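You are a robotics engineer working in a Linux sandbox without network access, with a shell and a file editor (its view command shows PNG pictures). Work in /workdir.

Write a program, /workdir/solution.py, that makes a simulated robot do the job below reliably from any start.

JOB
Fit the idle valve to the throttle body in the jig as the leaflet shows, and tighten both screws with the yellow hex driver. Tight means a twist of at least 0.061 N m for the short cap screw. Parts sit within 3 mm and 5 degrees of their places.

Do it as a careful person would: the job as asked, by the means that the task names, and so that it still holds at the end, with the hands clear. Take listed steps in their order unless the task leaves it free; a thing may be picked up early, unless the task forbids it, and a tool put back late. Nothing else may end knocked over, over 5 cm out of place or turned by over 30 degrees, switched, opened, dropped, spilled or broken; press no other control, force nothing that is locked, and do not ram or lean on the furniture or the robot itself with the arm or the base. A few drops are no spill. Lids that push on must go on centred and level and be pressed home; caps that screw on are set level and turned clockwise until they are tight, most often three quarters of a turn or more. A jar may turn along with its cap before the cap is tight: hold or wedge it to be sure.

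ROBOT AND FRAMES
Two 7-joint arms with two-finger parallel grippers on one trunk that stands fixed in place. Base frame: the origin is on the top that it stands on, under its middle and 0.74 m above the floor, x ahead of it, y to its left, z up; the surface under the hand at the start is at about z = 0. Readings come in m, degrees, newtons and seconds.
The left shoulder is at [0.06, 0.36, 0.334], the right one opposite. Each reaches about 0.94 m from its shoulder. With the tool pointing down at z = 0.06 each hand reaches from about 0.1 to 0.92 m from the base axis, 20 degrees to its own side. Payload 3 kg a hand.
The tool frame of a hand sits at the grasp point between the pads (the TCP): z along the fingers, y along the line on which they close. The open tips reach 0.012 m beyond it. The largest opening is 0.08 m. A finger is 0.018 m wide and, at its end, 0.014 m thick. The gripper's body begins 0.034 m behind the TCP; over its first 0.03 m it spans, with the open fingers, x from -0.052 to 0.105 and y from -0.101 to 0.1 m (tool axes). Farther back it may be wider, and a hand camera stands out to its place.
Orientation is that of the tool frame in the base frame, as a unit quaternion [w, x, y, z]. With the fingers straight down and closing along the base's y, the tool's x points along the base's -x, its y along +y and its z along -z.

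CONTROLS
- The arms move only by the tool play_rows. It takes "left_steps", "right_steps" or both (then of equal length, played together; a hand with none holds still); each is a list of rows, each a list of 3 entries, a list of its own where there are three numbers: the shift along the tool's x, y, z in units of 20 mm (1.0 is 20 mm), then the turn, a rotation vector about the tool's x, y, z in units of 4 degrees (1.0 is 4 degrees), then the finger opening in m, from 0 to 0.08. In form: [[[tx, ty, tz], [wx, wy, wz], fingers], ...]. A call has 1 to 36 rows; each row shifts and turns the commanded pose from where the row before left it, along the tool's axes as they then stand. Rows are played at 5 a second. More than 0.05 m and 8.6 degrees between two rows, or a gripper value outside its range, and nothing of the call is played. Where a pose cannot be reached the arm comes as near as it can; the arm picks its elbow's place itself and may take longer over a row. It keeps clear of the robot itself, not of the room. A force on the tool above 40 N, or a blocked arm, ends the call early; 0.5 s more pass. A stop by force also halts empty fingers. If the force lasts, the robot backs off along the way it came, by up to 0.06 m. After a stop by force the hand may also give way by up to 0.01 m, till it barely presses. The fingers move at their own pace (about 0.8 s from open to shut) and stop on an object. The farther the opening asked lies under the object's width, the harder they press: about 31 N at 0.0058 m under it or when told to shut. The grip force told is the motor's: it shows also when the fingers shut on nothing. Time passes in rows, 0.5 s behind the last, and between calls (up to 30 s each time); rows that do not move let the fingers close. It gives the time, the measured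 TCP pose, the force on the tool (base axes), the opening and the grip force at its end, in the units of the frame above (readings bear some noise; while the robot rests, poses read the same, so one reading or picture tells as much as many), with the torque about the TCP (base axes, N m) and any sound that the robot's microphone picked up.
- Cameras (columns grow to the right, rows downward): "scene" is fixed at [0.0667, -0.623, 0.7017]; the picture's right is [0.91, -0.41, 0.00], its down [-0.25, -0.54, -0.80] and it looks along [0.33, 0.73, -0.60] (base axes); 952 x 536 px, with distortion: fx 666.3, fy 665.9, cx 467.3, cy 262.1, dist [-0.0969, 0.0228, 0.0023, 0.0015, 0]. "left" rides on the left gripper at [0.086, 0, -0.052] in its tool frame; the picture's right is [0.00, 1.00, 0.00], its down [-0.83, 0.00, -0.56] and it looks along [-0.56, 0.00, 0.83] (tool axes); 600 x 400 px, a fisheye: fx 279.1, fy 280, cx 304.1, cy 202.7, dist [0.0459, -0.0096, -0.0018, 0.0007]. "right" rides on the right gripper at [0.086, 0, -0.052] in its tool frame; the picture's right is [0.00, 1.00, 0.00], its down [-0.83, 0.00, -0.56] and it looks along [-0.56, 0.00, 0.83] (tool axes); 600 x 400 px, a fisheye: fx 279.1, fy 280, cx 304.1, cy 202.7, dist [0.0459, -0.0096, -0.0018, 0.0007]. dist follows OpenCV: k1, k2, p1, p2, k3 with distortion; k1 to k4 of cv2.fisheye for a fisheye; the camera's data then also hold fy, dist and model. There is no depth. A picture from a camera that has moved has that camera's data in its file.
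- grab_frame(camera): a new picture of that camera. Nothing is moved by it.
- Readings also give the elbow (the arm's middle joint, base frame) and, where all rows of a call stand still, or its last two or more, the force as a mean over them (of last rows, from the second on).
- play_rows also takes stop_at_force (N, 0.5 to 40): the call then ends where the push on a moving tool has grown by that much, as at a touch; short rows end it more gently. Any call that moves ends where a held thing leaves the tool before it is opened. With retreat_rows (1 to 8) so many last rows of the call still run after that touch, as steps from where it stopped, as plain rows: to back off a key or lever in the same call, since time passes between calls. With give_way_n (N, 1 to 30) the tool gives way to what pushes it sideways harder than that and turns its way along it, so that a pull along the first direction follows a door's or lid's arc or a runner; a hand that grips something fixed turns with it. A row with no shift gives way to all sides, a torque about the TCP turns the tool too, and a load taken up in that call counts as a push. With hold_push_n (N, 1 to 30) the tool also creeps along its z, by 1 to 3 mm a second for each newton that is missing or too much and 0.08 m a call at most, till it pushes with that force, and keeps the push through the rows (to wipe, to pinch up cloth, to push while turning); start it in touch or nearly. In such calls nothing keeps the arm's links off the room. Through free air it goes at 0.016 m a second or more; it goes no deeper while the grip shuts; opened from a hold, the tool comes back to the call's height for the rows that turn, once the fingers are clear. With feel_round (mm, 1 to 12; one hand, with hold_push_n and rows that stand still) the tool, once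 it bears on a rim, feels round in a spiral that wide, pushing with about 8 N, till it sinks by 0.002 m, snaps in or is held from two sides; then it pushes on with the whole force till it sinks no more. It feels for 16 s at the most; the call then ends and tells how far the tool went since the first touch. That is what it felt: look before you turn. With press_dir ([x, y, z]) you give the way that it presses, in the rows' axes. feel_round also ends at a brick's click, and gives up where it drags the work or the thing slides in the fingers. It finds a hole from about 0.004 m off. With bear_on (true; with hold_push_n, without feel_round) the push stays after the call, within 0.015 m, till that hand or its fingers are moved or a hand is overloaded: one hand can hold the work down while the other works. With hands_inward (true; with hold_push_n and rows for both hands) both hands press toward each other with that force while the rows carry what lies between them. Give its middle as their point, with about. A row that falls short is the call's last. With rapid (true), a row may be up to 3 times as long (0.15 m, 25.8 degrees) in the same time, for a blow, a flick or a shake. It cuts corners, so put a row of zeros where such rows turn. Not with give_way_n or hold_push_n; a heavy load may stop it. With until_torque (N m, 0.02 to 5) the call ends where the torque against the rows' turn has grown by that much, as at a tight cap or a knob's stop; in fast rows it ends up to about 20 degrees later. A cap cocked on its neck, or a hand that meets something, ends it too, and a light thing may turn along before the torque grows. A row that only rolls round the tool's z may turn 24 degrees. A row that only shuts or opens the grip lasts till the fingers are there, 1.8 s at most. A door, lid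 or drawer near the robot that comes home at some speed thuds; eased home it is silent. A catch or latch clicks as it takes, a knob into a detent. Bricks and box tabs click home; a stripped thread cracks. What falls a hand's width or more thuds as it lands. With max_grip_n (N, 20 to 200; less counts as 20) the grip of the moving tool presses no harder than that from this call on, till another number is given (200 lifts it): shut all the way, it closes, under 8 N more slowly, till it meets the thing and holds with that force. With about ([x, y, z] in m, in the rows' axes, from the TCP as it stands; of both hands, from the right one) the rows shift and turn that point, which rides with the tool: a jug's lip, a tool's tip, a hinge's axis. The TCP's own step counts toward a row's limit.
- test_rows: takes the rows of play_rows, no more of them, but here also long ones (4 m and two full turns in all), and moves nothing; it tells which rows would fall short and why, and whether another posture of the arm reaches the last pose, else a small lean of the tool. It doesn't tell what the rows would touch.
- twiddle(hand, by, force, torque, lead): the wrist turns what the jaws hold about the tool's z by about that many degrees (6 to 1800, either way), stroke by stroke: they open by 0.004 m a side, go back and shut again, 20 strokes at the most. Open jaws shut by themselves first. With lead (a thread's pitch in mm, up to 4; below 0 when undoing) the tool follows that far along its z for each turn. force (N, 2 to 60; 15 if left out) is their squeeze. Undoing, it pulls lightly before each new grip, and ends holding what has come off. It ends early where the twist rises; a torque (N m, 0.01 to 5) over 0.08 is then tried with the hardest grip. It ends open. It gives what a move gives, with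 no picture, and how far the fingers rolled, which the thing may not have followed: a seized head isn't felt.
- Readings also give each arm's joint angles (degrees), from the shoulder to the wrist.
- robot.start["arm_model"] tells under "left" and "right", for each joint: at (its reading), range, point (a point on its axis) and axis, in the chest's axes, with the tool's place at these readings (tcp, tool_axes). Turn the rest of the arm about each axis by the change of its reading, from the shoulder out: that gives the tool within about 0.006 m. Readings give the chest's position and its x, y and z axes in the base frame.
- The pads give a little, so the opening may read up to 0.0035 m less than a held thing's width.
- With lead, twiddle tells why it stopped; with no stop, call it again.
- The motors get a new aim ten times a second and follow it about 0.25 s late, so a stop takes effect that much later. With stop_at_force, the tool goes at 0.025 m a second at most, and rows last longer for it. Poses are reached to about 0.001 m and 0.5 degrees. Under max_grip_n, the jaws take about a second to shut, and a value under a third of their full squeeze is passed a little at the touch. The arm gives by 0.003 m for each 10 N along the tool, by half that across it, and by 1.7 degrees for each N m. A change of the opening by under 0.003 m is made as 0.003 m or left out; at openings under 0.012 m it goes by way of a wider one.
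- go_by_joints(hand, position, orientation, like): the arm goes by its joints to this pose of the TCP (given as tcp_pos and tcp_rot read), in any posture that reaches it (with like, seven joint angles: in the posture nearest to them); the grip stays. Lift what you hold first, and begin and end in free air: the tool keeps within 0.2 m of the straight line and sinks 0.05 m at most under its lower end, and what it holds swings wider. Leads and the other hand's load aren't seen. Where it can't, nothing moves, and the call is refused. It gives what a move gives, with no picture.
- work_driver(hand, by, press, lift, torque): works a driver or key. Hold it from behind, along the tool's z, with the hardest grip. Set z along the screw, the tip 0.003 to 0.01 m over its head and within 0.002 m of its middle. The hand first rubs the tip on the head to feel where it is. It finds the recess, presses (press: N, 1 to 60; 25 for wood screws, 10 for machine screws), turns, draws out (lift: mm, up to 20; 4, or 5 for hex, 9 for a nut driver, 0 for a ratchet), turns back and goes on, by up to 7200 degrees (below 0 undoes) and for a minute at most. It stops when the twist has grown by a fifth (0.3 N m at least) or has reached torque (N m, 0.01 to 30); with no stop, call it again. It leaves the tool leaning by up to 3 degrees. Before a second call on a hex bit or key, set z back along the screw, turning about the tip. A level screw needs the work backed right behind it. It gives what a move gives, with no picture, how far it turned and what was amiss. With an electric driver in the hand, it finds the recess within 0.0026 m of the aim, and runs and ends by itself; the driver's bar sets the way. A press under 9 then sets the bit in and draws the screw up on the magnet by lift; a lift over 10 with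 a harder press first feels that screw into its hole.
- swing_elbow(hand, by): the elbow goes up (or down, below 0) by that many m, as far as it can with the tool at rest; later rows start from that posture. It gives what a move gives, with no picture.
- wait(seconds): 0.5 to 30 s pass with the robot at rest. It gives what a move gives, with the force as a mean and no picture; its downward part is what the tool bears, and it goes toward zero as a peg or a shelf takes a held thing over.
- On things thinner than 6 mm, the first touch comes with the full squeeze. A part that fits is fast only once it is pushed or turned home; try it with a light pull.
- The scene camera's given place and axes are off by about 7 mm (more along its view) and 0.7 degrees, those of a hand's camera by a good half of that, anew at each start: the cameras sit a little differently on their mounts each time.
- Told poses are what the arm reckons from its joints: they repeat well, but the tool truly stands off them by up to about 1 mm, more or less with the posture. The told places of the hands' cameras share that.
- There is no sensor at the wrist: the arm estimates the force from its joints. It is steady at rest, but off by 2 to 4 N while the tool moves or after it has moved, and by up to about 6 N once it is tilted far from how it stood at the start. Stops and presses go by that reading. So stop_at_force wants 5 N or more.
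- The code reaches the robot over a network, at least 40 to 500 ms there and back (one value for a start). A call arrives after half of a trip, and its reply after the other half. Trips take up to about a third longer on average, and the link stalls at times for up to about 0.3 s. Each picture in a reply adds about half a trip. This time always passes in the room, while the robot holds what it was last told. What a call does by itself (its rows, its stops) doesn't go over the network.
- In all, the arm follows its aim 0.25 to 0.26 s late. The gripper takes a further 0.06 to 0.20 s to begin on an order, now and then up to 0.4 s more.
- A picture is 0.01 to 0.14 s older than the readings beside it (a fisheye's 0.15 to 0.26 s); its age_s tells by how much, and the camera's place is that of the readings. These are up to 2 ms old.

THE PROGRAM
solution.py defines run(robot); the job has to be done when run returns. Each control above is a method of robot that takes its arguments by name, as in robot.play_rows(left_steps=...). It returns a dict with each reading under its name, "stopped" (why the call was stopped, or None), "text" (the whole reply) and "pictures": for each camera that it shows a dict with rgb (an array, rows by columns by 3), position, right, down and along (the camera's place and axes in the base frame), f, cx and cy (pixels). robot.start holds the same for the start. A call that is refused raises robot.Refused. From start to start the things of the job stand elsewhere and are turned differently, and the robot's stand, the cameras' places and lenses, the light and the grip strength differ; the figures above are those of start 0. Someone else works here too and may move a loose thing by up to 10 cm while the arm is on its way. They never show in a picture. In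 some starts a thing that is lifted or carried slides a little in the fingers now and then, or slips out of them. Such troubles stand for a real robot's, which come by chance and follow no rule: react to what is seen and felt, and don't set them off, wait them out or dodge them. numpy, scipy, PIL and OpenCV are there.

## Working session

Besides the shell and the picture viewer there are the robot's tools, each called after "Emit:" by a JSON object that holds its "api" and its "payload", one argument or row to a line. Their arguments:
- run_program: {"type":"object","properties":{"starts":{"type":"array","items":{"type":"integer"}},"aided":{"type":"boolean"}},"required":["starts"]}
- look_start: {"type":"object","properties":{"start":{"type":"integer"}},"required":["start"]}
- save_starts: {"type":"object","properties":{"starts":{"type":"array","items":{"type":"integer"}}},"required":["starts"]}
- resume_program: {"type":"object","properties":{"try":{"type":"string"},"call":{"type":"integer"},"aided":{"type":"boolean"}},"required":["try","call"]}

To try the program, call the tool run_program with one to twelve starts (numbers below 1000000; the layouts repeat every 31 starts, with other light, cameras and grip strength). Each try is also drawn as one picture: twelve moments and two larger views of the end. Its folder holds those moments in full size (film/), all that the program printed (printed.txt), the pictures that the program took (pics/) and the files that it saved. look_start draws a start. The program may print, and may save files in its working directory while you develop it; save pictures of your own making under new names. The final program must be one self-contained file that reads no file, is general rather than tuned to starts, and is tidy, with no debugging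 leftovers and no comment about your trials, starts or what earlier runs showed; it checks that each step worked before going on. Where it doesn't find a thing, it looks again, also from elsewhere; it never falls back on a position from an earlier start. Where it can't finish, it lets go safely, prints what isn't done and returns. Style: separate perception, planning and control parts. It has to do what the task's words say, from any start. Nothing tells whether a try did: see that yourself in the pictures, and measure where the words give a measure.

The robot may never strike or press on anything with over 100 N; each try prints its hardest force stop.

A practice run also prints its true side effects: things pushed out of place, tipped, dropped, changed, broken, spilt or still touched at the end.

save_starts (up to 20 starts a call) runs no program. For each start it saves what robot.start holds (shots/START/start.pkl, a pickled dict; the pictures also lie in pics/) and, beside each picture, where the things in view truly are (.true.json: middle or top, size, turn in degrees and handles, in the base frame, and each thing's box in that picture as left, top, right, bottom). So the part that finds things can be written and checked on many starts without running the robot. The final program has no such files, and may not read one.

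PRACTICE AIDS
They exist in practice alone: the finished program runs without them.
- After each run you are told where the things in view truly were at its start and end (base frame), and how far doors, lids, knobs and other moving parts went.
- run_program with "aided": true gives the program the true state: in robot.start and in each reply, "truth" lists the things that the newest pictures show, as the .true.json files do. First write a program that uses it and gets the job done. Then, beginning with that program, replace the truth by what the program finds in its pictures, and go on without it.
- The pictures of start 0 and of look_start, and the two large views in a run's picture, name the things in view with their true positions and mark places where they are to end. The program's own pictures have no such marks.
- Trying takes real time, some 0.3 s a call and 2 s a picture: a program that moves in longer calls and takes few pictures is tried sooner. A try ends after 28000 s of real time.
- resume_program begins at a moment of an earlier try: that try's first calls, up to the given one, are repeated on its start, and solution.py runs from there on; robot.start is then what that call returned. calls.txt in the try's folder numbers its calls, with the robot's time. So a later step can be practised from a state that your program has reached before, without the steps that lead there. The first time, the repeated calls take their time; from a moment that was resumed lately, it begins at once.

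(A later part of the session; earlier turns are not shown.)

```bash
cd /workdir; cat src/c_perception.py
```

```text
# ======================================================================================
# Perception
# ======================================================================================

def ramp(values, none, full):
    return np.clip((values - none) / (full - none), 0, 1)


def sample(image, pixels):
    flat = pixels.reshape(-1, pixels.shape[-2], 2).astype(np.float32)
    values = cv2.remap(image, flat, None, cv2.INTER_LINEAR, borderMode=cv2.BORDER_REPLICATE)
    return values.reshape(pixels.shape[:-1] + image.shape[2:])


def structure(image):
    """Each pixel's edge direction, as a doubled angle that is as long as the edge is strong, and that strength."""
    across, down = (cv2.Sobel(image, -1, *way, scale=1 / 8) for way in ((1, 0), (0, 1)))
    terms = np.dstack([(across ** 2 - down ** 2).sum(2), (2 * across * down).sum(2), (across ** 2 + down ** 2).sum(2)])
    terms = cv2.GaussianBlur(terms, (0, 0), 0.7)
    return terms[..., :2], terms[..., 2:]


class View:
    """A hand camera's picture, with its fisheye lens, its pose and what of the robot stands in its way."""

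    def __init__(self, picture, side, mount=np.eye(4), screens=()):
        axes = Rotation.from_matrix(np.column_stack([picture[name] for name in ("right", "down", "along")]))
        self.side, self.screens = side, list(screens)
        self.pose = frame(axes.as_matrix(), picture["position"]) @ mount
        self.focal, self.centre = np.array([picture["f"], picture["fy"]]), np.array([picture["cx"], picture["cy"]])
        self.bend = np.r_[picture["dist"][::-1], 1]
        self.image = cv2.GaussianBlur(np.asarray(picture["rgb"], np.float32), (0, 0), 0.6)

    @property
    def eye(self):
        return self.pose[:3, 3]

    def scale(self, point):
        """The size of a pixel at that point."""
        return np.linalg.norm(point - self.eye) / self.focal[0]

    def project(self, points):
        local = (points - self.eye) @ self.pose[:3, :3]
        aside = np.hypot(local[..., :1], local[..., 1:2]) + 1e-12
        slant = np.arctan2(aside, local[..., 2:])
        stretch = slant * np.polyval(self.bend, np.minimum(slant, 1.4) ** 2) / aside
        return self.centre + self.focal * local[..., :2] * stretch

    def ground(self, pixels, height=0.0):
        """Where the rays through these pixels come down to a height."""
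        flat = (pixels - self.centre) / self.focal
        slant = bent = np.linalg.norm(flat, axis=-1, keepdims=True) + 1e-12
        for _ in range(6):
            slant = bent / np.polyval(self.bend, slant ** 2)
        rays = np.concatenate([np.sin(slant) * flat / bent, np.cos(slant)], -1) @ self.pose[:3, :3].T
        return self.eye + rays * (height - self.eye[2]) / np.minimum(rays[..., 2:], -0.02)

    def frames(self, pixels):
        """Whether pixels lie in the useful part of the picture; the palm fills its lowest rows."""
        rows = pixels[..., 1]
        return (rows > 4) & (rows < 0.88 * len(self.image)) & (np.linalg.norm(pixels - self.centre, axis=-1) < 280)

    def sees(self, points, screens):
        seen = self.frames(self.project(points))
        for screen in self.screens + list(screens):
            seen[seen] = ~screen.hides(points[seen], self.eye)
        return seen

    def outline(self, thing, screens):
        """The points of a thing's outline that are in sight, in its frame, with their pixels and normals."""
        points, tangents = thing.outline(self.eye)
        seen = self.sees(apply(thing.pose, points), screens)
        points, tangents = points[seen], tangents[seen]
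        pixels = self.project(apply(thing.pose, points))
        along = self.project(apply(thing.pose, points + 0.1 * MM * tangents)) - pixels
        return points, pixels, unit(along[:, ::-1] * [-1, 1] + 1e-12)

    def edges(self, thing, screens, span):
        """For the points of its outline: the picture's best edge within span pixels, and how clear it is."""
        points, pixels, normals = self.outline(thing, screens)
        if not len(points):
            return points, normals, np.zeros(0), np.zeros(0)
        steps = np.arange(-span - 1, span + 1.01, 0.5)
        profiles = sample(self.image, pixels[:, None] + steps[:, None] * normals[:, None])
        slopes = np.linalg.norm(profiles[:, 3:] - profiles[:, :-3], axis=2)
        steps = (steps[3:] + steps[:-3]) / 2
        peaks = (slopes[:, 1:-1] >= slopes[:, :-2]) & (slopes[:, 1:-1] > slopes[:, 2:])
        clarity = peaks * slopes[:, 1:-1] / (slopes[:, 1:-1] + 25)
        best = (clarity * np.exp(-0.5 * (steps[1:-1] / span) ** 2)).argmax(1)
        rows = np.arange(len(best))
        before, peak, after = (slopes[rows, best + k] for k in range(3))
        offsets = steps[best + 1] + np.clip(0.25 * (after - before) / (2 * peak - before - after + 1e-6), -0.25, 0.25)
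        return points, normals, (pixels * normals).sum(1) + offsets, clarity[rows, best] ** 2

    def blueness(self):
        red, _, blue = cv2.split(cv2.GaussianBlur(self.image, (0, 0), 0.6))
        return (blue - red) / (blue + red + 20)

    def tones(self):
        """For colours of the models, how well each pixel has them. Black counts against the table's light."""
        red, green, blue = cv2.split(self.image)
        light = self.image.mean(2)
        table = np.median(light[self.blueness > 0.15]) if (self.blueness > 0.15).any() else light.mean()
        brass = ramp((red + green - 2 * blue) / (red + green + 2 * blue + 40), 0.05, 0.16)
        black = ramp(light / table, 0.7, 0.45) * ramp(self.blueness, 0.28, 0.18) * (1 - brass)
        return {"brass": brass, "black": black}

    def mark_steel(self, fixtures):
        """Add the tone of steel that lies about.

        Steel mirrors the room, so it shows only as something small that differs from its background
        and is not one of the fixtures' own edges, holes or bolts.
        """
        window = 1 + 2 * int(np.clip(12 * MM / self.scale(self.ground(self.centre)), 7, 24))
        around = cv2.medianBlur(self.image.round().astype(np.uint8), window).astype(np.float32)
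        differs = np.abs(self.image - around).mean(2) / (around.mean(2) + 15)
        steel = ramp(cv2.morphologyEx(differs, cv2.MORPH_CLOSE, np.ones((3, 3))), 0.06, 0.2) * (1 - self.tones["brass"])
        known = np.zeros(self.image.shape[:2], np.uint8)
        for thing in fixtures:
            points, pixels, normals = self.outline(thing, [other for other in fixtures if other is not thing])
            lengths = 0.6 * thing.grain * self.focal[0] / np.linalg.norm(apply(thing.pose, points) - self.eye, axis=1)
            along = normals[:, ::-1] * [-1, 1] * lengths[:, None]
            cv2.polylines(known, np.stack([pixels - along, pixels + along], 1).round().astype(np.int32), False, 1, 3)
            for corner in (corner for solid in thing.solids if solid.colour == "metal" and len(solid.polygon) == 4
                           for corner in apply(thing.pose, solid.corners[4:])):
                cv2.circle(known, self.project(corner).round().astype(int), int(5 * MM / self.scale(corner)), 1, -1)
        self.tones["steel"] = steel * (1 - cv2.morphologyEx(known, cv2.MORPH_CLOSE, np.ones((5, 5))))

    def ridges(self):
        """Each pixel's edge direction, as a doubled angle, with a length from 0 (no edge) to 1."""
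        directions, power = structure(self.image)
        return directions / (power + 3 * np.median(power) + 3)

    def subtract(self, backdrop):
        """Leave out the edges that an earlier view from the same place shows too."""
        news = structure(self.image - backdrop.image)[1] / (structure(self.image)[1] + 1e-3)
        self.ridges = self.ridges * news.clip(0, 1)


class Slack:
    """Leave for things or views to move, all by one twist in their own frames, by about so many mm and degrees."""

    def __init__(self, movers, millimetres, degrees):
        self.movers = movers
        self.spread = np.r_[np.ones(3) * millimetres * MM, np.ones(3) * np.radians(degrees)] + 1e-7
        self.total = np.zeros(6)


def adjust(views, things, screens, slacks, spans):
    """Move what has slack till the things' outlines lie on the edges in the pictures."""
    spreads = np.concatenate([slack.spread for slack in slacks])
    for span in spans:
        matches = [(view, thing, *view.edges(thing, [other for other in things + screens if other is not thing], span))
                   for view in views for thing in things]
        for _ in range(3):
            stiffness, pull = np.eye(len(spreads)), -np.concatenate([slack.total for slack in slacks]) / spreads
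            for view, thing, points, normals, edges, weights in matches:
                points = apply(thing.pose, points)
                across = (view.project(points + np.vstack([0 * X, X, Y, Z])[:, None] * 1e-5) * normals).sum(2)
                misses, gradients = edges - across[0], (across[1:] - across[0]).T / 1e-5
                jacobian = np.zeros((len(points), len(slacks), 6))
                for (k, slack), (mover, sign) in itertools.product(enumerate(slacks), ((thing, 1), (view, -1))):
                    if mover in slack.movers:
                        axes, levers = sign * mover.pose[:3, :3], points - mover.pose[:3, 3]
                        jacobian[:, k] = np.hstack([gradients @ axes, np.cross(levers, gradients) @ axes])
                jacobian = jacobian.reshape(len(points), len(spreads)) * spreads
                weighted = jacobian.T * 3 * weights / (1 + (misses / (0.3 * span)) ** 2)
                stiffness += weighted @ jacobian
                pull += weighted @ misses
            for slack, step in zip(slacks, (np.linalg.solve(stiffness, pull) * spreads).reshape(-1, 6)):
                slack.total += step
                for mover in slack.movers:
                    mover.pose = mover.pose @ twist(step)


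def wobbles(views, millimetres=0.4):
    """Each view's pose is a little off, by the posture of its arm."""
    return [Slack([view], millimetres, 0.08) for view in views]


def match_footprint(views, things, yaws):
    """The pose at which the footprint of things best fits what covers the blue table, and how well."""
    cell = 4 * MM
    xs, ys = np.arange(-0.1, 1.0, cell), np.arange(-0.9, 0.8, cell)
    spots = grid(xs, ys, [3 * MM]).reshape(len(xs), len(ys), 3)
    covered = np.full(spots.shape[:2], np.nan, np.float32)
    for view in views:
        seen = view.sees(spots.reshape(-1, 3), []).reshape(covered.shape)
        cover = 2 * ramp(sample(view.blueness, view.project(spots)), 0.2, 0.08) - 1
        covered = np.fmin(covered, np.where(seen, cover, np.nan))
    covered = np.nan_to_num(covered).astype(np.float32)
    half = int(max(np.linalg.norm(thing.corners[:, :2], axis=1).max() for thing in things) / cell) + 5
    steps = np.arange(-half, half + 1) * cell
    stencil = grid(steps, steps, [1.5 * MM])
    best = (-1, None)
    for yaw in yaws:
        distances = np.min([thing.at(turn(Z, yaw)).distance(stencil, 0.02) for thing in things], 0)
        inside, rim = (distances < 0) & (distances > -0.03), (distances > 0) & (distances < 0.02)
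        weights = (inside / inside.sum() - rim / rim.sum()).reshape(len(steps), -1).astype(np.float32) / 2
        scores = cv2.filter2D(covered, -1, weights, borderType=cv2.BORDER_CONSTANT)
        scores[(spots[..., 0] < 0.15) | (spots[..., 0] > 0.7) | (np.abs(spots[..., 1]) > 0.5)] = -1
        if scores.max() > best[0]:
            best = (scores.max(), shift(spots.reshape(-1, 3)[scores.argmax()] * [1, 1, 0]) @ turn(Z, yaw))
    return best


def calibrate(views, fixtures, screens, spans):
    """Fit the fixtures and the two cameras' mounts together. Gives the change of each mount."""
    mounts = {side: Slack([view for view in views if view.side == side], (5, 5, 8), 0.5) for side in SIDES}
    slacks = [Slack(fixtures, (10, 10, 0.3), (0, 0, 3)), *mounts.values()]
    adjust(views, fixtures, screens, slacks, spans)
    adjust(views, fixtures, screens, slacks + wobbles(views), (2.5, 2, 1.5))
    return {side: twist(slack.total) for side, slack in mounts.items()}


def edge_match(view, pixels, normals):
    """Up to 1, how well the picture's edges run through these pixels, across their normals."""
    doubled = np.column_stack([normals[:, 0] ** 2 - normals[:, 1] ** 2, 2 * normals.prod(1)])
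    return (sample(view.ridges, pixels) * doubled).sum(-1).mean(-1)


def agreement(views, thing, screens):
    """How well a thing's outline lies on the edges of the pictures that show enough of it."""
    outlines = [(view, *view.outline(thing, screens)[1:]) for view in views]
    return np.mean([edge_match(*outline) for outline in outlines if len(outline[1]) > 30] or [0])


def likeness(thing, views, screens, shifts=np.zeros((1, 3))):
    """From 0 to 1, how much the pictures look like the thing, in its edges and colours, after each shift."""
    edges, tones, weights = [], [], []
    for view in views:
        points, pixels, normals = view.outline(thing, screens)
        patches, colours = thing.patches(view.eye)
        patches = apply(thing.pose, patches)
        telling = np.isin(colours, list(view.tones))
        seen = view.sees(patches, screens) & telling
        if len(points) < 12 or (telling.any() and not seen.any()):
            continue
        moves = (view.project(thing.middle + shifts) - view.project(thing.middle))[:, None]
        edges.append(edge_match(view, pixels + moves, normals))
        shares = {colour: sample(view.tones[colour], view.project(patches[seen & (colours == colour)]) + moves).mean(1)
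                  for colour in set(colours[seen])}
        counts = [np.sqrt((seen & (colours == colour)).sum()) for colour in shares]
        tones.append(np.average(list(shares.values()), 0, counts) if shares else np.ones(len(shifts)))
        weights.append(len(points) * (seen.sum() / telling.sum() if shares else 1) / view.scale(thing.middle))
    if not weights:
        return np.zeros(len(shifts))
    return np.average(edges, 0, weights).clip(0) * np.average(tones, 0, weights)


def best_match(guesses, views, screens, shifts, doubts=(0, 0)):
    """The guesses, each after its best shift, the likeliest first. Doubts discount guesses and shifts."""
    scores = np.array([likeness(guess, views, screens, shifts) for guess in guesses])
    scores *= np.exp(-np.add.outer(*np.atleast_1d(*doubts)))
    return [guesses[k].at(shift(shifts[scores[k].argmax()]) @ guesses[k].pose) for k in np.argsort(-scores.max(1))]


def floor_under(points, fixtures):
    """The height of the table, or of the flat top of a fixture, under each point."""
    heights = np.zeros(len(points))
    for thing in fixtures:
        local = apply(inverse(thing.pose), points)
        for solid in thing.solids:
            if solid.colour in ("metal", "base") and len(solid.polygon) == 4:
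                over = ((local > solid.bounds[0]) & (local < solid.bounds[1]))[:, :2].all(1)
                heights[over] = np.maximum(heights[over], thing.pose[2, 3] + solid.high)
    return heights


def laid(model, spot, lean, yaw):
    """A part that rests on a spot, with its middle over it."""
    turned = model.at(turn(Z, yaw) @ turn(X, lean))
    return model.at(shift(spot - turned.middle * [1, 1, 0] - turned.corners[:, 2].min() * Z) @ turned.pose)


def suspects(model, views, fixtures, screens, middle, reach):
    """Spots within reach of middle where a part's telltale colour shows in the pictures, the best first."""
    size = model.bounds[1] - model.bounds[0]
    cell = max(MM, max(reach) / 300)
    xs, ys = (np.arange(centre - half, centre + half, cell) for centre, half in zip(middle, reach))
    spots = grid(xs, ys, [0])
    spots[:, 2] = floor_under(spots, fixtures)
    above = spots + size.min() * 0.6 * Z
    total, weight = np.zeros(len(spots)), np.zeros(len(spots))
    for view in views:
        sharpness = view.sees(above, screens) / ((above - view.eye) ** 2).sum(1)
        tone = sample(view.tones[TELLTALE[model.name]], view.project(above).reshape(len(xs), len(ys), 2))
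        total, weight = total + sharpness * tone.ravel(), weight + sharpness
    for thing in fixtures:
        total[thing.hides(spots, thing.middle + 20 * Z)] = 0
    chart = cv2.GaussianBlur((total / (weight + 1e-6)).reshape(len(xs), len(ys)), (0, 0), 0.35 * size[1] / cell)
    window = np.ones((2 * int(0.4 * min(size.max(), 0.04) / cell) + 1,) * 2, np.uint8)
    peaks = np.flatnonzero((chart == cv2.dilate(chart, window)) & (chart > 0.1))
    peaks = peaks[np.argsort(-chart.flat[peaks])]
    return spots[peaks], chart.flat[peaks]


def settle(thing, views, screens):
    """Fit a resting part's pose to the pictures."""
    upward = np.abs(thing.pose[2, :3]) > 0.7
    slack = Slack([thing], np.where(upward, 0.6, 3), np.where(upward, 8, 1 if upward[2] else 4))
    views = [copy.copy(view) for view in views]
    adjust(views, [thing], screens, [slack, *wobbles(views, 0.25)], (4, 3, 2, 1.5))


def merit(thing, views, screens):
    """The likeness of a resting part. Seams and shadows lose by running on beyond its ends."""
    if abs(min(other.distance(thing.shell(3 * MM), 0.01).min() for other in [TABLE, *screens])) > 2.5 * MM:
        return 0.0
    if any(other.hides(thing.middle[None], thing.middle + Z)[0] for other in screens):
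        return 0.0
    along = thing.pose[:3, 2] * [1, 1, 0] * thing.bounds[1][2]
    scores = likeness(thing, views, screens, np.array([0 * along, along, -along]))
    shown = max(view.sees(thing.shell(3 * MM) + MM * Z, screens).mean() for view in views)
    return (scores[0] - (scores[1:].max() if abs(thing.pose[2, 2]) < 0.5 else 0)) * ramp(shown, 0.2, 0.6)


def examine(model, spot, views, fixtures, screens):
    """The pose near a spot in which a resting part best explains the pictures, and its likeness."""
    size = model.bounds[1] - model.bounds[0]
    probe = spot + size.min() * Z + np.array([X, -X, Y, -Y]) * size.min() / 2
    views = sorted(views, key=lambda view: view.scale(spot) / (view.sees(probe, screens).mean() + 0.01))[:3]
    reach = 0.3 * size.max() + 2 * MM
    steps = np.arange(-reach, reach, max(1.5 * views[0].scale(spot), reach / 10))
    shifts = grid(steps, steps, [0])
    nearby = spot + grid(*[np.linspace(-0.4, 0.4, 15)] * 2, [0]) * size[0]
    guesses = [laid(model, np.r_[spot[:2], height], lean, yaw)
               for height in {spot[2], floor_under(nearby, fixtures).max()} for lean in RESTS[model.name]
               for yaw in (range(0, 180, 8) if model is PLATE else range(0, 360, 12) if lean % 180 else [0])]
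    guesses = best_match(guesses, views, screens, shifts)[:4]
    for thing in guesses:
        settle(thing, views, screens)
    return max(((merit(thing, views, screens), thing) for thing in guesses), key=lambda guess: guess[0])


def hole_seen(slide, views, screens):
    """Above 0 where the pictures show the slide's hole at its upper end, below 0 at its lower, else 0."""
    length, votes = SLIDE.bounds[1][2], []
    rings = np.array([np.column_stack([circle(radius, corners=12), np.zeros(12)]) for radius in (0.8, 1.6, 2.4, 6)])
    for view, (height, way) in itertools.product(views, ((length, 1), (0, -1))):
        points = apply(slide.pose, rings + height * Z)
        facing = unit(view.eye - points[0, 0]) @ slide.pose[:3, 2] * way
        if facing > 0.5 and view.scale(points[0, 0]) < 0.9 * MM and view.sees(np.vstack(points), screens).mean() > 0.8:
            light = sample(view.image, view.project(points)).mean(2)
            votes.append(way * np.clip(0.62 - np.percentile(light[:3], 20) / np.median(light[3]), -0.3, 0.3))
    return np.mean(votes) if votes else 0.0


def slide_in_bore(slide, views):
    """Whether the pictures show brass, with a hole in it, where the slide's top belongs."""
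    ring = apply(slide.pose, np.column_stack([circle(5.8, corners=24), np.full(24, SLIDE.bounds[1][2])]))
    brass = max(sample(view.tones["brass"], view.project(ring)).mean() for view in views)
    return brass > 0.3 and hole_seen(slide, views, []) > 0


def register(views, fixtures, fitted, screens, loose=()):
    """Bring close views into line with the fixtures, and loose slacks with the views. A fitted plate may turn."""
    slacks = [Slack([part], 0, (0, 0, 2)) for part in fitted if part.name == "plate"] + list(loose)
    things = fixtures + fitted + [slack.movers[0] for slack in loose]
    adjust(views, things, screens, slacks + wobbles(views, 0.4 if loose else 0.8), (3, 2, 1.5) if loose else (5, 3, 2))


def find_held(held, tool, views, fixtures, fitted, screens, doubt):
    """Where a held part truly is, and its likeness.

    It is taken to have slid or swung between the pads only where that fits better by the factor doubt.
    """
    register(views, fixtures, fitted, screens + [held])
    things, pivot = fixtures + fitted + screens, tool @ shift(8 * MM * Z)
    guesses = [held.at(held.pose)]
    if len(views) > 1:
        lever = np.linalg.norm(held.corners - pivot[:3, 3], axis=1).max()
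        swings, slides = np.arange(-8, 9), grid(np.arange(-7, 8), (-1, 0, 1), np.arange(-6, 12)) * MM
        swung = [held.at(pivot @ turn(Y, np.degrees(swing * 1.5 * MM / lever)) @ inverse(pivot) @ held.pose) for swing in swings]
        doubts = np.abs(swings) / 20, np.linalg.norm(slides, axis=1) / 0.04
        guesses += best_match(swung, views, things, slides @ tool[:3, :3].T, doubts)[:3]
    scores = []
    for guess in guesses:
        own = [copy.copy(view) for view in views]
        register(own, fixtures, fitted, screens, [Slack([guess], 1, (0.5, 1, 1))])
        shown = sum(len(view.outline(guess, things)[0]) for view in own)
        scores.append((likeness(guess, own, things)[0], np.sqrt(shown), np.exp(-apart(guess.pose, held.pose) / 0.03)))
    best = np.argmax(np.prod(scores, 1) * ([doubt] + [score > 0.25 for score, *_ in scores[1:]]))
    return guesses[best], scores[best][0]


def find_seated(part, rise, views, fixtures, fitted, screens):
    """Where a part truly is that should be in its seat or stuck up to rise above it, and its likeness."""
    register(views, fixtures, fitted, screens + [part])
    shifts = grid(np.arange(-2, 3) * MM, np.arange(-2, 3) * MM, np.arange(-MM, rise, MM))
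    part = best_match([part], views, fixtures + fitted + screens, shifts, (0, np.linalg.norm(shifts, axis=1) / 0.1))[0]
    register(views, fixtures, fitted, screens, [Slack([part], 1.5, (1.5, 1.5, 4))])
    return part, likeness(part, views, fixtures + fitted + screens)[0]
```

```bash
cd /workdir; cat src/d_planning.py
```

```text
# ======================================================================================
# Planning: postures, collision checks and routes
# ======================================================================================

ROOM = 0.03             # clearances beyond this count alike
TRAVEL_MARGIN = 0.015
LIMIT_MARGIN = np.radians(7)
LIFT = 0.11             # how far above a part the hand begins to come straight down
CARRY_HEIGHT = 0.165    # of a part's lower end, where it begins to come straight down
LEANING = 2.0           # the cost of a level hand against one that points down
RELEASE = 0.008         # by how much the fingers open to let go


class Chain:
    """The kinematics and the bulk of one arm. Postures are joint angles in radians."""

    EASY = np.radians([0, 10, 0, 120, 0, 65, -45])
    STRAIN = np.array([0.3, 0.6, 0.8, 0.2, 0.35, 0.4, 0.15])

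    def __init__(self, model, chest):
        self.reference = np.radians(model["at"])
        self.low, self.high = np.radians(model["range"]).T + [[LIMIT_MARGIN], [-LIMIT_MARGIN]]
        self.points = apply(chest, np.array(model["point"]))
        self.axes = unit(np.array(model["axis"]) @ chest[:3, :3].T)
        self.tool = chest @ frame(np.array(model["tool_axes"]).T, model["tcp"])
        self.generators = np.zeros((7, 4, 4))
        self.generators[:, :3, :3] = np.cross(np.eye(3), self.axes[:, None])
        self.generators[:, :3, 3] = np.cross(self.points, self.axes)
        self.limbs = self._limbs()
        shoulder = self.points[1]
        self.pedestal = Thing("pedestal", [limb(shoulder * [1, 1, 0], shoulder + 0.04 * Z, 0.11)])

    def _limbs(self):
        """Stretches of the arm: the joint that each rides on, its two ends and its radius."""
        shoulder, upper, elbow, wrist, flange = self.points[[1, 2, 3, 5, 6]]
        back = self.axes[4] * np.sign(self.axes[4] @ (elbow - wrist))
        knuckle = flange + self.axes[6] * (self.axes[6] @ (wrist - flange))
        return [(2, (shoulder + upper) / 2, upper, 0.07),
                (2, elbow - 0.05 * self.axes[3], elbow + 0.05 * self.axes[3], 0.07),
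                (4, wrist + 0.384 * back, wrist + 0.2 * back, 0.065),
                (4, wrist + 0.2 * back, wrist + 0.08 * back, 0.08),
                (4, wrist - 0.07 * self.axes[5], wrist + 0.07 * self.axes[5], 0.06),
                (5, wrist, knuckle + 0.03 * unit(knuckle - flange), 0.06),
                (5, knuckle, (knuckle + flange) / 2, 0.052)]

    def links(self, postures):
        """For each joint, how the link behind it has moved from the reference posture."""
        moved, links = np.eye(4), []
        for generator, change in zip(self.generators, (np.atleast_2d(postures) - self.reference).T):
            change = change[:, None, None]
            moved = moved @ (np.eye(4) + np.sin(change) * generator + (1 - np.cos(change)) * (generator @ generator))
            links.append(moved)
        return links

    def tools(self, postures):
        return self.links(postures)[-1] @ self.tool

    def spheres(self, postures):
        """Centres (postures by spheres by 3) and radii of spheres that cover the arm."""
        links, shares = self.links(postures), np.linspace(0, 1, 4)[:, None]
        centres = [apply(links[joint], start + shares * (end - start)) for joint, start, end, _ in self.limbs]
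        return np.concatenate(centres, 1), np.repeat([radius for *_, radius in self.limbs], len(shares))

    def body(self, posture):
        links = self.links(posture)
        return Thing("arm", [limb(*apply(links[joint][0], np.array([start, end])), radius)
                             for joint, start, end, radius in self.limbs])

    def solve(self, goals, seeds, rounds=40):
        """Postures near the seeds that reach the goals, and which of them do."""
        postures = seeds.copy()
        for step in range(rounds):
            links = self.links(postures)
            tools = links[-1] @ self.tool
            spin = np.cross(tools[:, :3, :3], goals[:, :3, :3], axis=1).sum(2) / 2
            size = np.linalg.norm(spin, axis=1, keepdims=True) + 1e-12
            cosine = ((tools[:, :3, :3] * goals[:, :3, :3]).sum((1, 2))[:, None] - 1) / 2
            error = np.hstack([goals[:, :3, 3] - tools[:, :3, 3], 0.3 * spin / size * np.arctan2(size, cosine)])
            axes = np.stack([link[:, :3, :3] @ axis for link, axis in zip(links, self.axes)], 1)
            points = np.concatenate([apply(link, point[None]) for link, point in zip(links, self.points)], 1)
            jacobian = np.concatenate([np.cross(axes, tools[:, None, :3, 3] - points), 0.3 * axes], 2)
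            ease = np.clip(np.minimum(postures - self.low, self.high - postures) / 0.3, 0.05, 1)[:, :, None]
            pull = (0.15 if step < rounds - 10 else 0) * (seeds - postures)[:, :, None]
            forward = jacobian.transpose(0, 2, 1)
            effort = np.linalg.solve(forward @ (ease * jacobian) + 3e-4 * np.eye(6), error[:, :, None] - forward @ pull)
            change = (pull + ease * jacobian @ effort)[:, :, 0]
            change /= np.maximum(1, np.abs(change).max(1, keepdims=True) / 0.35)
            postures = np.clip(postures + change, self.low, self.high)
        return postures, (np.linalg.norm(error, axis=1) < MM) & (postures[:, 3] > np.radians(35))

    def seeds(self, goal):
        """Postures to start from, with the elbow and the hand turned in different ways."""
        outward = apply(goal, -0.2 * Z) - self.points[0]
        seeds = []
        for swing, roll in itertools.product((-55, 0, 55), (-105, 0, 105)):
            seed = self.EASY + np.radians([0, 0, swing, 0, 0, 0, roll])
            seed[0] = self.axes[0, 2] * np.arctan2(outward[1], outward[0]) - 0.8 * seed[2]
            seeds.append(seed)
        return seeds

    def strain(self, postures):
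        spare = np.minimum(postures - self.low, self.high - postures)
        return ((postures - self.EASY) ** 2 @ self.STRAIN) + np.exp(-spare / 0.12).sum(-1)


@dataclass
class Hand:
    """What the planner has to know of an arm: its posture, its opening and what it holds."""
    side: str
    posture: np.ndarray
    opening: float
    load: Thing = None      # placed in the tool's frame


@dataclass
class Choice:
    """The option that was chosen: an arm's poses, and its posture at the first of them."""
    side: str
    index: int
    poses: list
    posture: np.ndarray
    cost: float


def looking(eye, target, roll, rise=10, aside=0):
    """The tool's pose at which its camera, at eye, sees target so many degrees above and beside the picture's middle."""
    return aligned(target - eye, eye, Y) @ turn(Z, roll) @ turn(Y, aside) @ turn(X, -rise) @ inverse(CAMERA)


@dataclass
class Seat:
    """Where a part is to go."""
    pose: np.ndarray            # the part's, when it is home
    mouth: float                # the height at which its lower end comes to the way in
    brim: float = -1.0          # the pads keep above this height; the part drops the rest of the way
    spins: range = range(0, 360, 15)
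    entry: Thing = None         # a loose part with a hole that it has to go through first
    guided: bool = True         # it goes into or over something, and is not merely laid down
    cost: float = 0.0

    def release(self, grip):
        """The part's pose at which a hand that has it in this grip lets go."""
        pads = apply(self.pose @ inverse(grip), PAD)[:, 2].min()
        return raised(self.pose, max(0, self.brim + 1.2 * MM - pads))

    def axis(self, height):
        """The point at which a part's lower end has to be at that height."""
        point = self.pose[:3, 3]
        if self.entry and height > self.mouth - 2 * MM:
            holes = apply(self.entry.pose, np.array([X, -X]) * POST_Y * MM)
            point = holes[np.linalg.norm(holes - point, axis=1).argmin()]
        return np.r_[point[:2], height]

    def holds(self, part):
        return apart(part.pose, self.pose) < 2.2 * MM and angle(part.pose[:3, 2], Z) < 8

    def home(self, part):
        """A part that this seat holds, turned as it was seen. The seat's own place is known better."""
        return part.at(aligned(Z, self.pose[:3, 3], part.pose[:3, 0]))


@dataclass
class Transfer:
    """How one arm takes a part to a seat."""
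    grip: np.ndarray        # the part's pose in the tool's frame
    opening: float
    widths: tuple           # the least and the most that the opening may read once the part is held
    pick: Choice
    seats: list
    cost: float


def eyes_round(target, distance, slant, bearings=()):
    """Places for a camera round a target, and how ill each fits the wish. Slant counts from the vertical."""
    eyes, costs = [], []
    for scale, tilt, way in itertools.product((1, 1.2, 1.5, 2), (-24, -12, 0, 12), range(0, 360, 20)):
        eyes.append(target + scale * distance * apply(turn(heading(way + 90), slant + tilt), Z))
        astray = min((angle(heading(way), heading(bearing)) for bearing in bearings), default=0)
        costs.append(5 * np.log(scale) + (tilt / 20) ** 2 + (astray / 35) ** 2)
    return np.array(eyes), np.array(costs)


def stances(part, neck):
    """The part's pose spun in each way that lets the pads close level. Poses in one list share their grips."""
    if abs(part.pose[2, 2]) > 0.9 or len(neck.spins) == 2:
        return [[part.pose @ turn(Z, spin) for spin in neck.spins]]
    level = np.degrees(np.arctan2(part.pose[2, 1], part.pose[2, 0]))
    return [[part.pose @ turn(Z, level + spin)] for spin in (0, 180)]


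def best_grip(pose, neck, lean, floor):
    """A part's pose in the tool's frame with the most of its neck between the pads, and what that grip lacks."""
    axes = turn(Y, 180 + lean)[:3, :3]
    axis, up = axes[:, 2], axes @ pose[2, :3]
    origins = (grid(np.arange(-16, 16.1, 0.5), [0], np.arange(-6, 22, 0.5)) - np.mean(neck.span) * axis) * MM
    line = origins[:, None] + np.linspace(*neck.span, 21)[:, None] * axis * MM
    depths = np.minimum(line - PAD.min(0), PAD.max(0) - line)[..., ::2].min(2) / MM
    length = np.ptp(neck.span)
    contact = ramp(depths, 0, 2.2).mean(1) * length / min(length, 11)
    pads = PAD - origins[:, None]
    bare = (pads @ axis).min(1) / MM
    lack = (4 * (1 - contact.clip(0, 1)) + 0.3 * (1 - ramp(depths, 0, 9).mean(1)) + 0.8 * ramp(bare, *neck.bare[::-1])
            + 10 * np.abs(line[..., 0].mean(1)))
    lack[(contact < 0.5) | (bare < neck.bare[0]) | ((pads @ up).min(1) + pose[2, 3] < floor + 0.6 * MM)
         | (origins[:, 2] + neck.top * MM * axis[2] < -30.6 * MM)] = np.inf
    return frame(axes, origins[lack.argmin()]), lack.min()


def pinches(part, floor, settings):
    """Tool poses that take a lying part between the pads at any angle, with their openings and what each lacks.

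    A setting is spin, lean and roll of the hand (degrees) and its shift across and along the pads (mm).
    """
    poses = np.tile(np.eye(4), (len(settings), 1, 1))
    poses[:, :3, :3] = Rotation.from_euler("ZYX", settings[:, :3] + [0, 180, 0], degrees=True).as_matrix()
    axes, core = poses[:, :3, :3], apply(part.pose, 0.62 * part.bounds[1][2] * Z)
    inner = np.column_stack([settings[:, 3:] * MM, np.zeros(len(settings))])
    openings = 2 * np.abs((part.corners - core) @ axes[:, :, 1].T + inner[:, 1]).max(0) + 4 * MM
    openings = openings.clip(0.013)
    sag = 9 * MM * np.abs(axes[:, 2, 0]) + (openings / 2 + 14 * MM) * np.abs(axes[:, 2, 1]) - 12 * MM * axes[:, 2, 2]
    inner[:, 2] = (core[2] - floor - 0.6 * MM - sag - (inner * axes[:, 2]).sum(1)) / axes[:, 2, 2]
    poses[:, :3, 3] = core - (axes @ inner[:, :, None])[:, :, 0]
    bite = np.minimum(inner - PAD.min(0), PAD.max(0) - inner)[:, ::2].min(1) / MM
    lack = 3 * np.exp(0.8 - bite.clip(-3)) + (settings[:, 1] / 60) ** 2 + np.abs(settings[:, 4]) / 30
    return poses, openings, lack + 1000 * (openings - WIDE_OPEN).clip(0)


def spare_seats(part, side, things, spins=range(1)):
    """Places on the open table at which an arm can lay a part down the way up that it is, the roomiest first."""
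    spots = grid(np.arange(0.25, 0.5, 0.015), np.arange(-0.42, 0.43, 0.015), [0])
    away = np.linalg.norm(spots - [0.35, 0.1 if side == "left" else -0.1, 0], axis=1)
    merits = np.zeros(len(spots))
    for height, wanted in ((0.008, 0.02), (0.008, 0.05), (0.08, 0.135)):      # for the part, the fingers and the palm
        room = np.min([thing.distance(spots + height * Z, wanted) for thing in things if thing is not TABLE], 0)
        merits += np.minimum(room / wanted, 1)
    centred = shift(-np.r_[part.middle[:2], part.corners[:, 2].min() - 0.7 * MM]) @ part.pose
    seats = []
    for rank, weight in enumerate((0.4, 0.4, 3)):
        spot = spots[(merits - weight * away).argmax()]
        merits[np.linalg.norm(spots - spot, axis=1) < 0.1] = -np.inf
        seats += [Seat(shift(spot) @ turn(Z, yaw) @ centred, 0.03, 0.0, spins, guided=False, cost=rank ** 2)
                  for yaw in range(0, 360, 30)]
    return seats


class Planner:
    def __init__(self, start):
        chest = frame(np.array(start["chest axes"]).T, start["chest position"])
        self.chains = {side: Chain(start["arm_model"][side], chest) for side in SIDES}
        self.random = np.random.default_rng(0)

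    def bulk(self, hand):
        """An arm as things in the room."""
        chain = self.chains[hand.side]
        tool = chain.tools(hand.posture)[0]
        things = [chain.body(hand.posture), PALM.at(tool), fingers(round(hand.opening, 3)).at(tool)]
        return things + ([hand.load.at(tool @ hand.load.pose)] if hand.load else [])

    @staticmethod
    def _gap(points, radii, things):
        """For each row of points, the least room between the spheres round them and the things."""
        flat, radii = points.reshape(-1, 3), np.broadcast_to(radii, points.shape[:2])
        gaps = np.min([thing.distance(flat, ROOM + radii.max()) for thing in things], 0)
        return np.minimum((gaps.reshape(radii.shape) - radii).min(1), ROOM)

    def hand_room(self, poses, openings, things, load=None, fine=True):
        """The clearance of a hand at each pose. The palm counts as 2 mm larger than it is."""
        parts = [fingers(0).shell((4 if fine else 12) * MM), PALM.shell((9 if fine else 22) * MM),
                 load.shell(8 * MM) if load else np.zeros((0, 3))]
        points, kinds = np.vstack(parts), np.repeat(range(3), [len(part) for part in parts])
        spread = np.outer((kinds == 0) * np.sign(points[:, 1]) / 2, Y)
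        poses, openings = np.asarray(poses), np.broadcast_to(openings, len(poses))[:, None, None]
        return np.concatenate([self._gap(apply(poses[k:k + 100], points + openings[k:k + 100] * spread),
                                         (kinds == 1) * 2 * MM, things) for k in range(0, len(poses), 100)])

    def arm_room(self, side, postures, things):
        chain = self.chains[side]
        centres, radii = chain.spheres(postures)
        return np.minimum(self._gap(centres, radii, [thing for thing in things if thing is not chain.pedestal]),
                          self._gap(centres[:, 12:], radii[12:], [chain.pedestal]))

    def postures(self, hand, stages, things):
        """For each list of poses, the best posture at the first one from which the arm gets to all.

        Gives the postures and their costs, which are infinite where there is none.
        """
        chain, stages = self.chains[hand.side], np.asarray(stages)
        seeds = np.array([chain.seeds(poses[0]) + [hand.posture] for poses in stages])
        goals = np.repeat(stages, seeds.shape[1], axis=0)
        first, good = chain.solve(goals[:, 0], seeds.reshape(-1, 7))
        costs = 0.3 * np.abs(first - hand.posture).max(1)
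        postures = first.copy()
        for stage in range(stages.shape[1]):
            alive = np.flatnonzero(good)
            if not len(alive):
                break
            if stage:
                postures[alive], good[alive] = chain.solve(goals[alive, stage], postures[alive], rounds=14)
            room = self.arm_room(hand.side, postures[alive], things)
            good[alive] &= room > 0
            costs[alive] += (chain.strain(postures[alive]) + 1 - room / ROOM) / stages.shape[1]
        costs = np.where(good, costs, np.inf).reshape(len(stages), -1)
        return first.reshape(seeds.shape)[np.arange(len(stages)), costs.argmin(1)], costs.min(1)

    def choose(self, hand, stages, costs, things, most=480):
        """Of several lists of poses with their costs, the best that the arm can follow, or None."""
        order = [k for k in np.argsort(costs) if np.isfinite(costs[k])][:most]
        best = None
        for first in range(0, len(order), 40):
            batch = order[first:first + 40]
            if best and best.cost < costs[batch[0]] + 1:
                break
            postures, strains = self.postures(hand, [stages[k] for k in batch], things)
            totals = costs[batch] + strains
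            k = totals.argmin()
            if totals[k] < (best.cost if best else np.inf):
                best = Choice(hand.side, batch[k], list(stages[batch[k]]), postures[k], totals[k])
        return best

    def viewpoint(self, hand, points, eyes, costs, things, screens):
        """Where to hold the hand so that its camera, at one of the eyes, sees points past the screens."""
        hidden = np.array([np.any([screen.hides(points, eye) for screen in screens], 0).mean() for eye in eyes])
        cramped = np.min([thing.distance(eyes, ROOM) for thing in things], 0) < ROOM
        costs = np.where(cramped | (hidden > 0.7), np.inf, costs + 12 * hidden)
        order, best = np.argsort(costs)[:np.isfinite(costs).sum()], None
        aims = [(roll + 10 * k, *aim) for k, aim in enumerate(((10, 0), (26, 0), (12, 28), (12, -28)))
                for roll in range(0, 360, 40)]
        for first in range(0, len(order), 20):
            batch = order[first:first + 20]
            if best and best.cost < costs[batch[0]] + 2:
                break
            poses = np.array([looking(eyes[k], points.mean(0), *aim) for k in batch for aim in aims])
            room = self.hand_room(poses, hand.opening, things, hand.load, fine=False)
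            totals = np.add.outer(costs[batch], [(abs(aside) + rise - 10) / 60 for _, rise, aside in aims]).ravel()
            totals = np.where(room > TRAVEL_MARGIN, totals + 1 - room / ROOM + 0.6 * (1 + poses[:, 2, 2]), np.inf)
            choices = [best, self.choose(hand, poses[:, None], totals, things, most=120)]
            best = min(filter(None, choices), key=lambda choice: choice.cost, default=None)
        return best

    def sweep(self, hand, poses):
        """The room that an empty arm takes up while it goes through poses."""
        things, postures = [], hand.posture[None]
        for pose in poses:
            postures, _ = self.chains[hand.side].solve(pose[None], postures, rounds=14)
            things += [self.chains[hand.side].body(postures[0]), PALM.at(pose), fingers(round(hand.opening, 3)).at(pose)]
        return things

    def descent(self, hand, ends, heights, things, openings, costs=0.0):
        """Of several poses for a hand to come straight down to, each from its height, the best, or None."""
        ends = np.asarray(ends)
        heights, openings = np.broadcast_to(heights, len(ends)), np.broadcast_to(openings, len(ends))
        costs = costs + LEANING * (1 + ends[:, 2, 2])
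        for rise, least, ample in ((0, 0.2, 0.3), (2, 1, 2.5), (6, 1, 6), (14, 1, 12), (30, 1.5, 20), (60, 2, 20)):
            alive = np.flatnonzero(np.isfinite(costs))
            if len(alive):
                poses = [raised(ends[k], min(rise * MM, heights[k])) for k in alive]
                room = self.hand_room(poses, openings[alive], things) / MM
                costs[alive] += np.where(room > least, 0.8 * ramp(room, ample, least) ** 2, np.inf)
        return self.choose(hand, [[raised(end, height), end] for end, height in zip(ends, heights)], costs, things)

    def placing(self, hand, grip, width, seats, things):
        """The best seat for a part in this grip, spun as the part will be, and the way down to it; or None."""
        seats = [replace(seat, pose=seat.pose @ turn(Z, spin)) for seat in seats for spin in seat.spins]
        releases = np.array([seat.release(grip) for seat in seats])
        heights = np.minimum([seat.mouth + 0.06 for seat in seats], CARRY_HEIGHT) - releases[:, 2, 3]
        choice = self.descent(hand, releases @ inverse(grip), heights, things, width + RELEASE,
                              np.array([seat.cost for seat in seats]))
        return choice and (seats[choice.index], choice)

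    def transfer(self, hand, part, necks, floors, seats, things):
        """The best way for an arm to take a part by a neck to one of the seats, or None."""
        options, best = [], None
        for neck, floor in itertools.product(necks, floors):
            for poses, lean in itertools.product(stances(part, neck), neck.leans):
                grip, lack = best_grip(poses[0], neck, lean, floor)
                placed = [seat.pose @ turn(Z, spin) for seat in seats[:2] for spin in seat.spins]
                downs = [-(np.array(ends) @ inverse(grip))[:, 2, 2].min() for ends in (poses, placed)]
                if np.isfinite(lack) and downs[0] > 0.45 and downs[1] > 0:
                    options.append((lack + LEANING * (2 - sum(downs)), lack, neck, grip, poses))
        for least, lack, neck, grip, poses in sorted(options, key=lambda option: option[0]):
            if best and best.cost < least + 2:
                break
            width = neck.width * MM
            openings = np.repeat([width + 12 * MM, width + 5.5 * MM], len(poses))
            pick = self.descent(hand, np.array(poses * 2) @ inverse(grip), LIFT, things + [part], openings,
                                np.repeat([0, 1.2], len(poses)))
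            placing = pick and self.placing(hand, grip, width, seats, things)
            cost = lack + pick.cost + placing[1].cost if placing else np.inf
            if cost < (best.cost if best else np.inf):
                best = Transfer(grip, openings[pick.index], (width - neck.slack * MM, width + 1.5 * MM), pick, seats, cost)
        return best

    def rough_picks(self, part, floor, things):
        """Pinches that get at a part in a tight corner, found by trying and improving, with openings and costs."""
        def rate(settings, fine):
            poses, openings, costs = pinches(part, floor, settings)
            above = raised(poses, 3 * MM)
            room = np.minimum(self.hand_room(above, openings, things, fine=fine),
                              self.hand_room(above, openings / 3, things, fine=False)) / MM
            return costs + np.maximum(3.3 - room, 0) ** 1.5

        reach = np.array([180, 60, 10, 9, 25])
        settings = self.random.uniform(-reach, reach, (6000, 5))
        settings = settings[np.argsort(pinches(part, floor, settings)[2])[:2500]]
        settings = settings[np.argsort(rate(settings, False))[:40]]
        for step in np.geomspace(1, 0.12, 16):
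            changes = self.random.normal(0, step, (8, 40, 5)) * [12, 9, 3, 2, 5]
            tries = np.concatenate([[settings], settings + changes])
            settings = tries[rate(tries.reshape(-1, 5), step < 0.3).reshape(9, 40).argmin(0), np.arange(40)]
        return *pinches(part, floor, settings)[:2], rate(settings, True)

    def rescue(self, hand, part, picks, things):
        """The best way for an arm to take a part to the open table by one of the rough picks, or None."""
        poses, openings, costs = picks
        pick = self.descent(hand, poses, LIFT, things, openings, costs)
        if pick:
            grip = inverse(poses[pick.index]) @ part.pose
            grip = shift(-part.at(grip).middle * Y) @ grip
            return Transfer(grip, openings[pick.index], (2.5 * MM, WIDE_OPEN), pick, spare_seats(part, hand.side, things), pick.cost)
        return None

    def _exits(self, chain, posture):
        """Postures with the hand drawn up or back, and with the elbow swung."""
        tool = chain.tools(posture)[0]
        goals = [raised(tool @ shift(-back * Z), up) for up, back in ((0.05, 0), (0.14, 0), (0, 0.07), (0.07, 0.07))]
        postures, good = chain.solve(np.array(goals), np.tile(posture, (len(goals), 1)), rounds=20)
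        return postures[good]

    def route(self, hand, goal, things, detour=False):
        """Postures that lead to the goal with straight, free joint moves between them, or None."""
        chain, start = self.chains[hand.side], hand.posture

        def room(postures):
            return np.minimum(self.hand_room(chain.tools(postures), hand.opening, things, hand.load, fine=False),
                              self.arm_room(hand.side, postures, things) + TRAVEL_MARGIN / 2)

        ends = np.array([start, goal])
        room_at_ends = room(ends) - 2 * MM

        def free(one, other):
            path = np.linspace(one, other, 2 + int(np.abs(other - one).max() / np.radians(1.5)))
            wanted = (room_at_ends + 0.03 * np.abs(path[:, None] - ends).max(2)).min(1).clip(None, TRAVEL_MARGIN)
            return all((room(path[part]) >= wanted[part]).all() for part in (slice(None, None, 6), slice(None)))

        if not detour and free(start, goal):
            return [goal]
        trees = [[[end]] + [[end, node] for node in self._exits(chain, end) if free(end, node)] for end in ends]
        links = [] if detour else list(itertools.product(*trees))[1:]
        for one, other in sorted(links, key=lambda pair: len(pair[0]) + len(pair[1])):
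            if free(one[-1], other[-1]):
                return (one + other[::-1])[1:]
        for attempt in range(800):
            grown, other = trees[attempt % 2], trees[1 - attempt % 2]
            centre = start + self.random.random() * (goal - start) if attempt % 6 < 4 else grown[-1][-1]
            sample = centre + self.random.normal(0, 0.25 + attempt / 800, 7)
            branch = min(grown, key=lambda path: np.linalg.norm(path[-1] - sample))
            step = sample - branch[-1]
            node = np.clip(branch[-1] + step * min(1, 0.8 / np.abs(step).max()), chain.low, chain.high)
            if not free(branch[-1], node):
                continue
            grown.append(branch + [node])
            twig = min(other, key=lambda path: np.linalg.norm(path[-1] - node))
            if free(node, twig[-1]):
                path = grown[-1] + twig[::-1]
                path = path[::-1] if attempt % 2 else path
                return path[1:] if detour else self._shortened(path, free)[1:]
        return None

    @staticmethod
    def _shortened(path, free):
        kept, place = [path[0]], 0
        while place < len(path) - 1:
            place = next(k for k in range(len(path) - 1, place, -1) if k == place + 1 or free(path[place], path[k]))
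            kept.append(path[place])
        return kept

    def hops(self, side, start, route):
        """A route cut into joint moves in which the tool keeps close to a straight line."""
        chain, hops = self.chains[side], []
        for one, other in zip([start] + route, route):
            for count in range(1, 9):
                path = np.linspace(one, other, 2 * count + 1)
                places = chain.tools(path)[:, :3, 3]
                if np.linalg.norm(places[1::2] - (places[:-1:2] + places[2::2]) / 2, axis=1).max() < 0.04:
                    break
            hops += list(path[2::2])
        return hops
```

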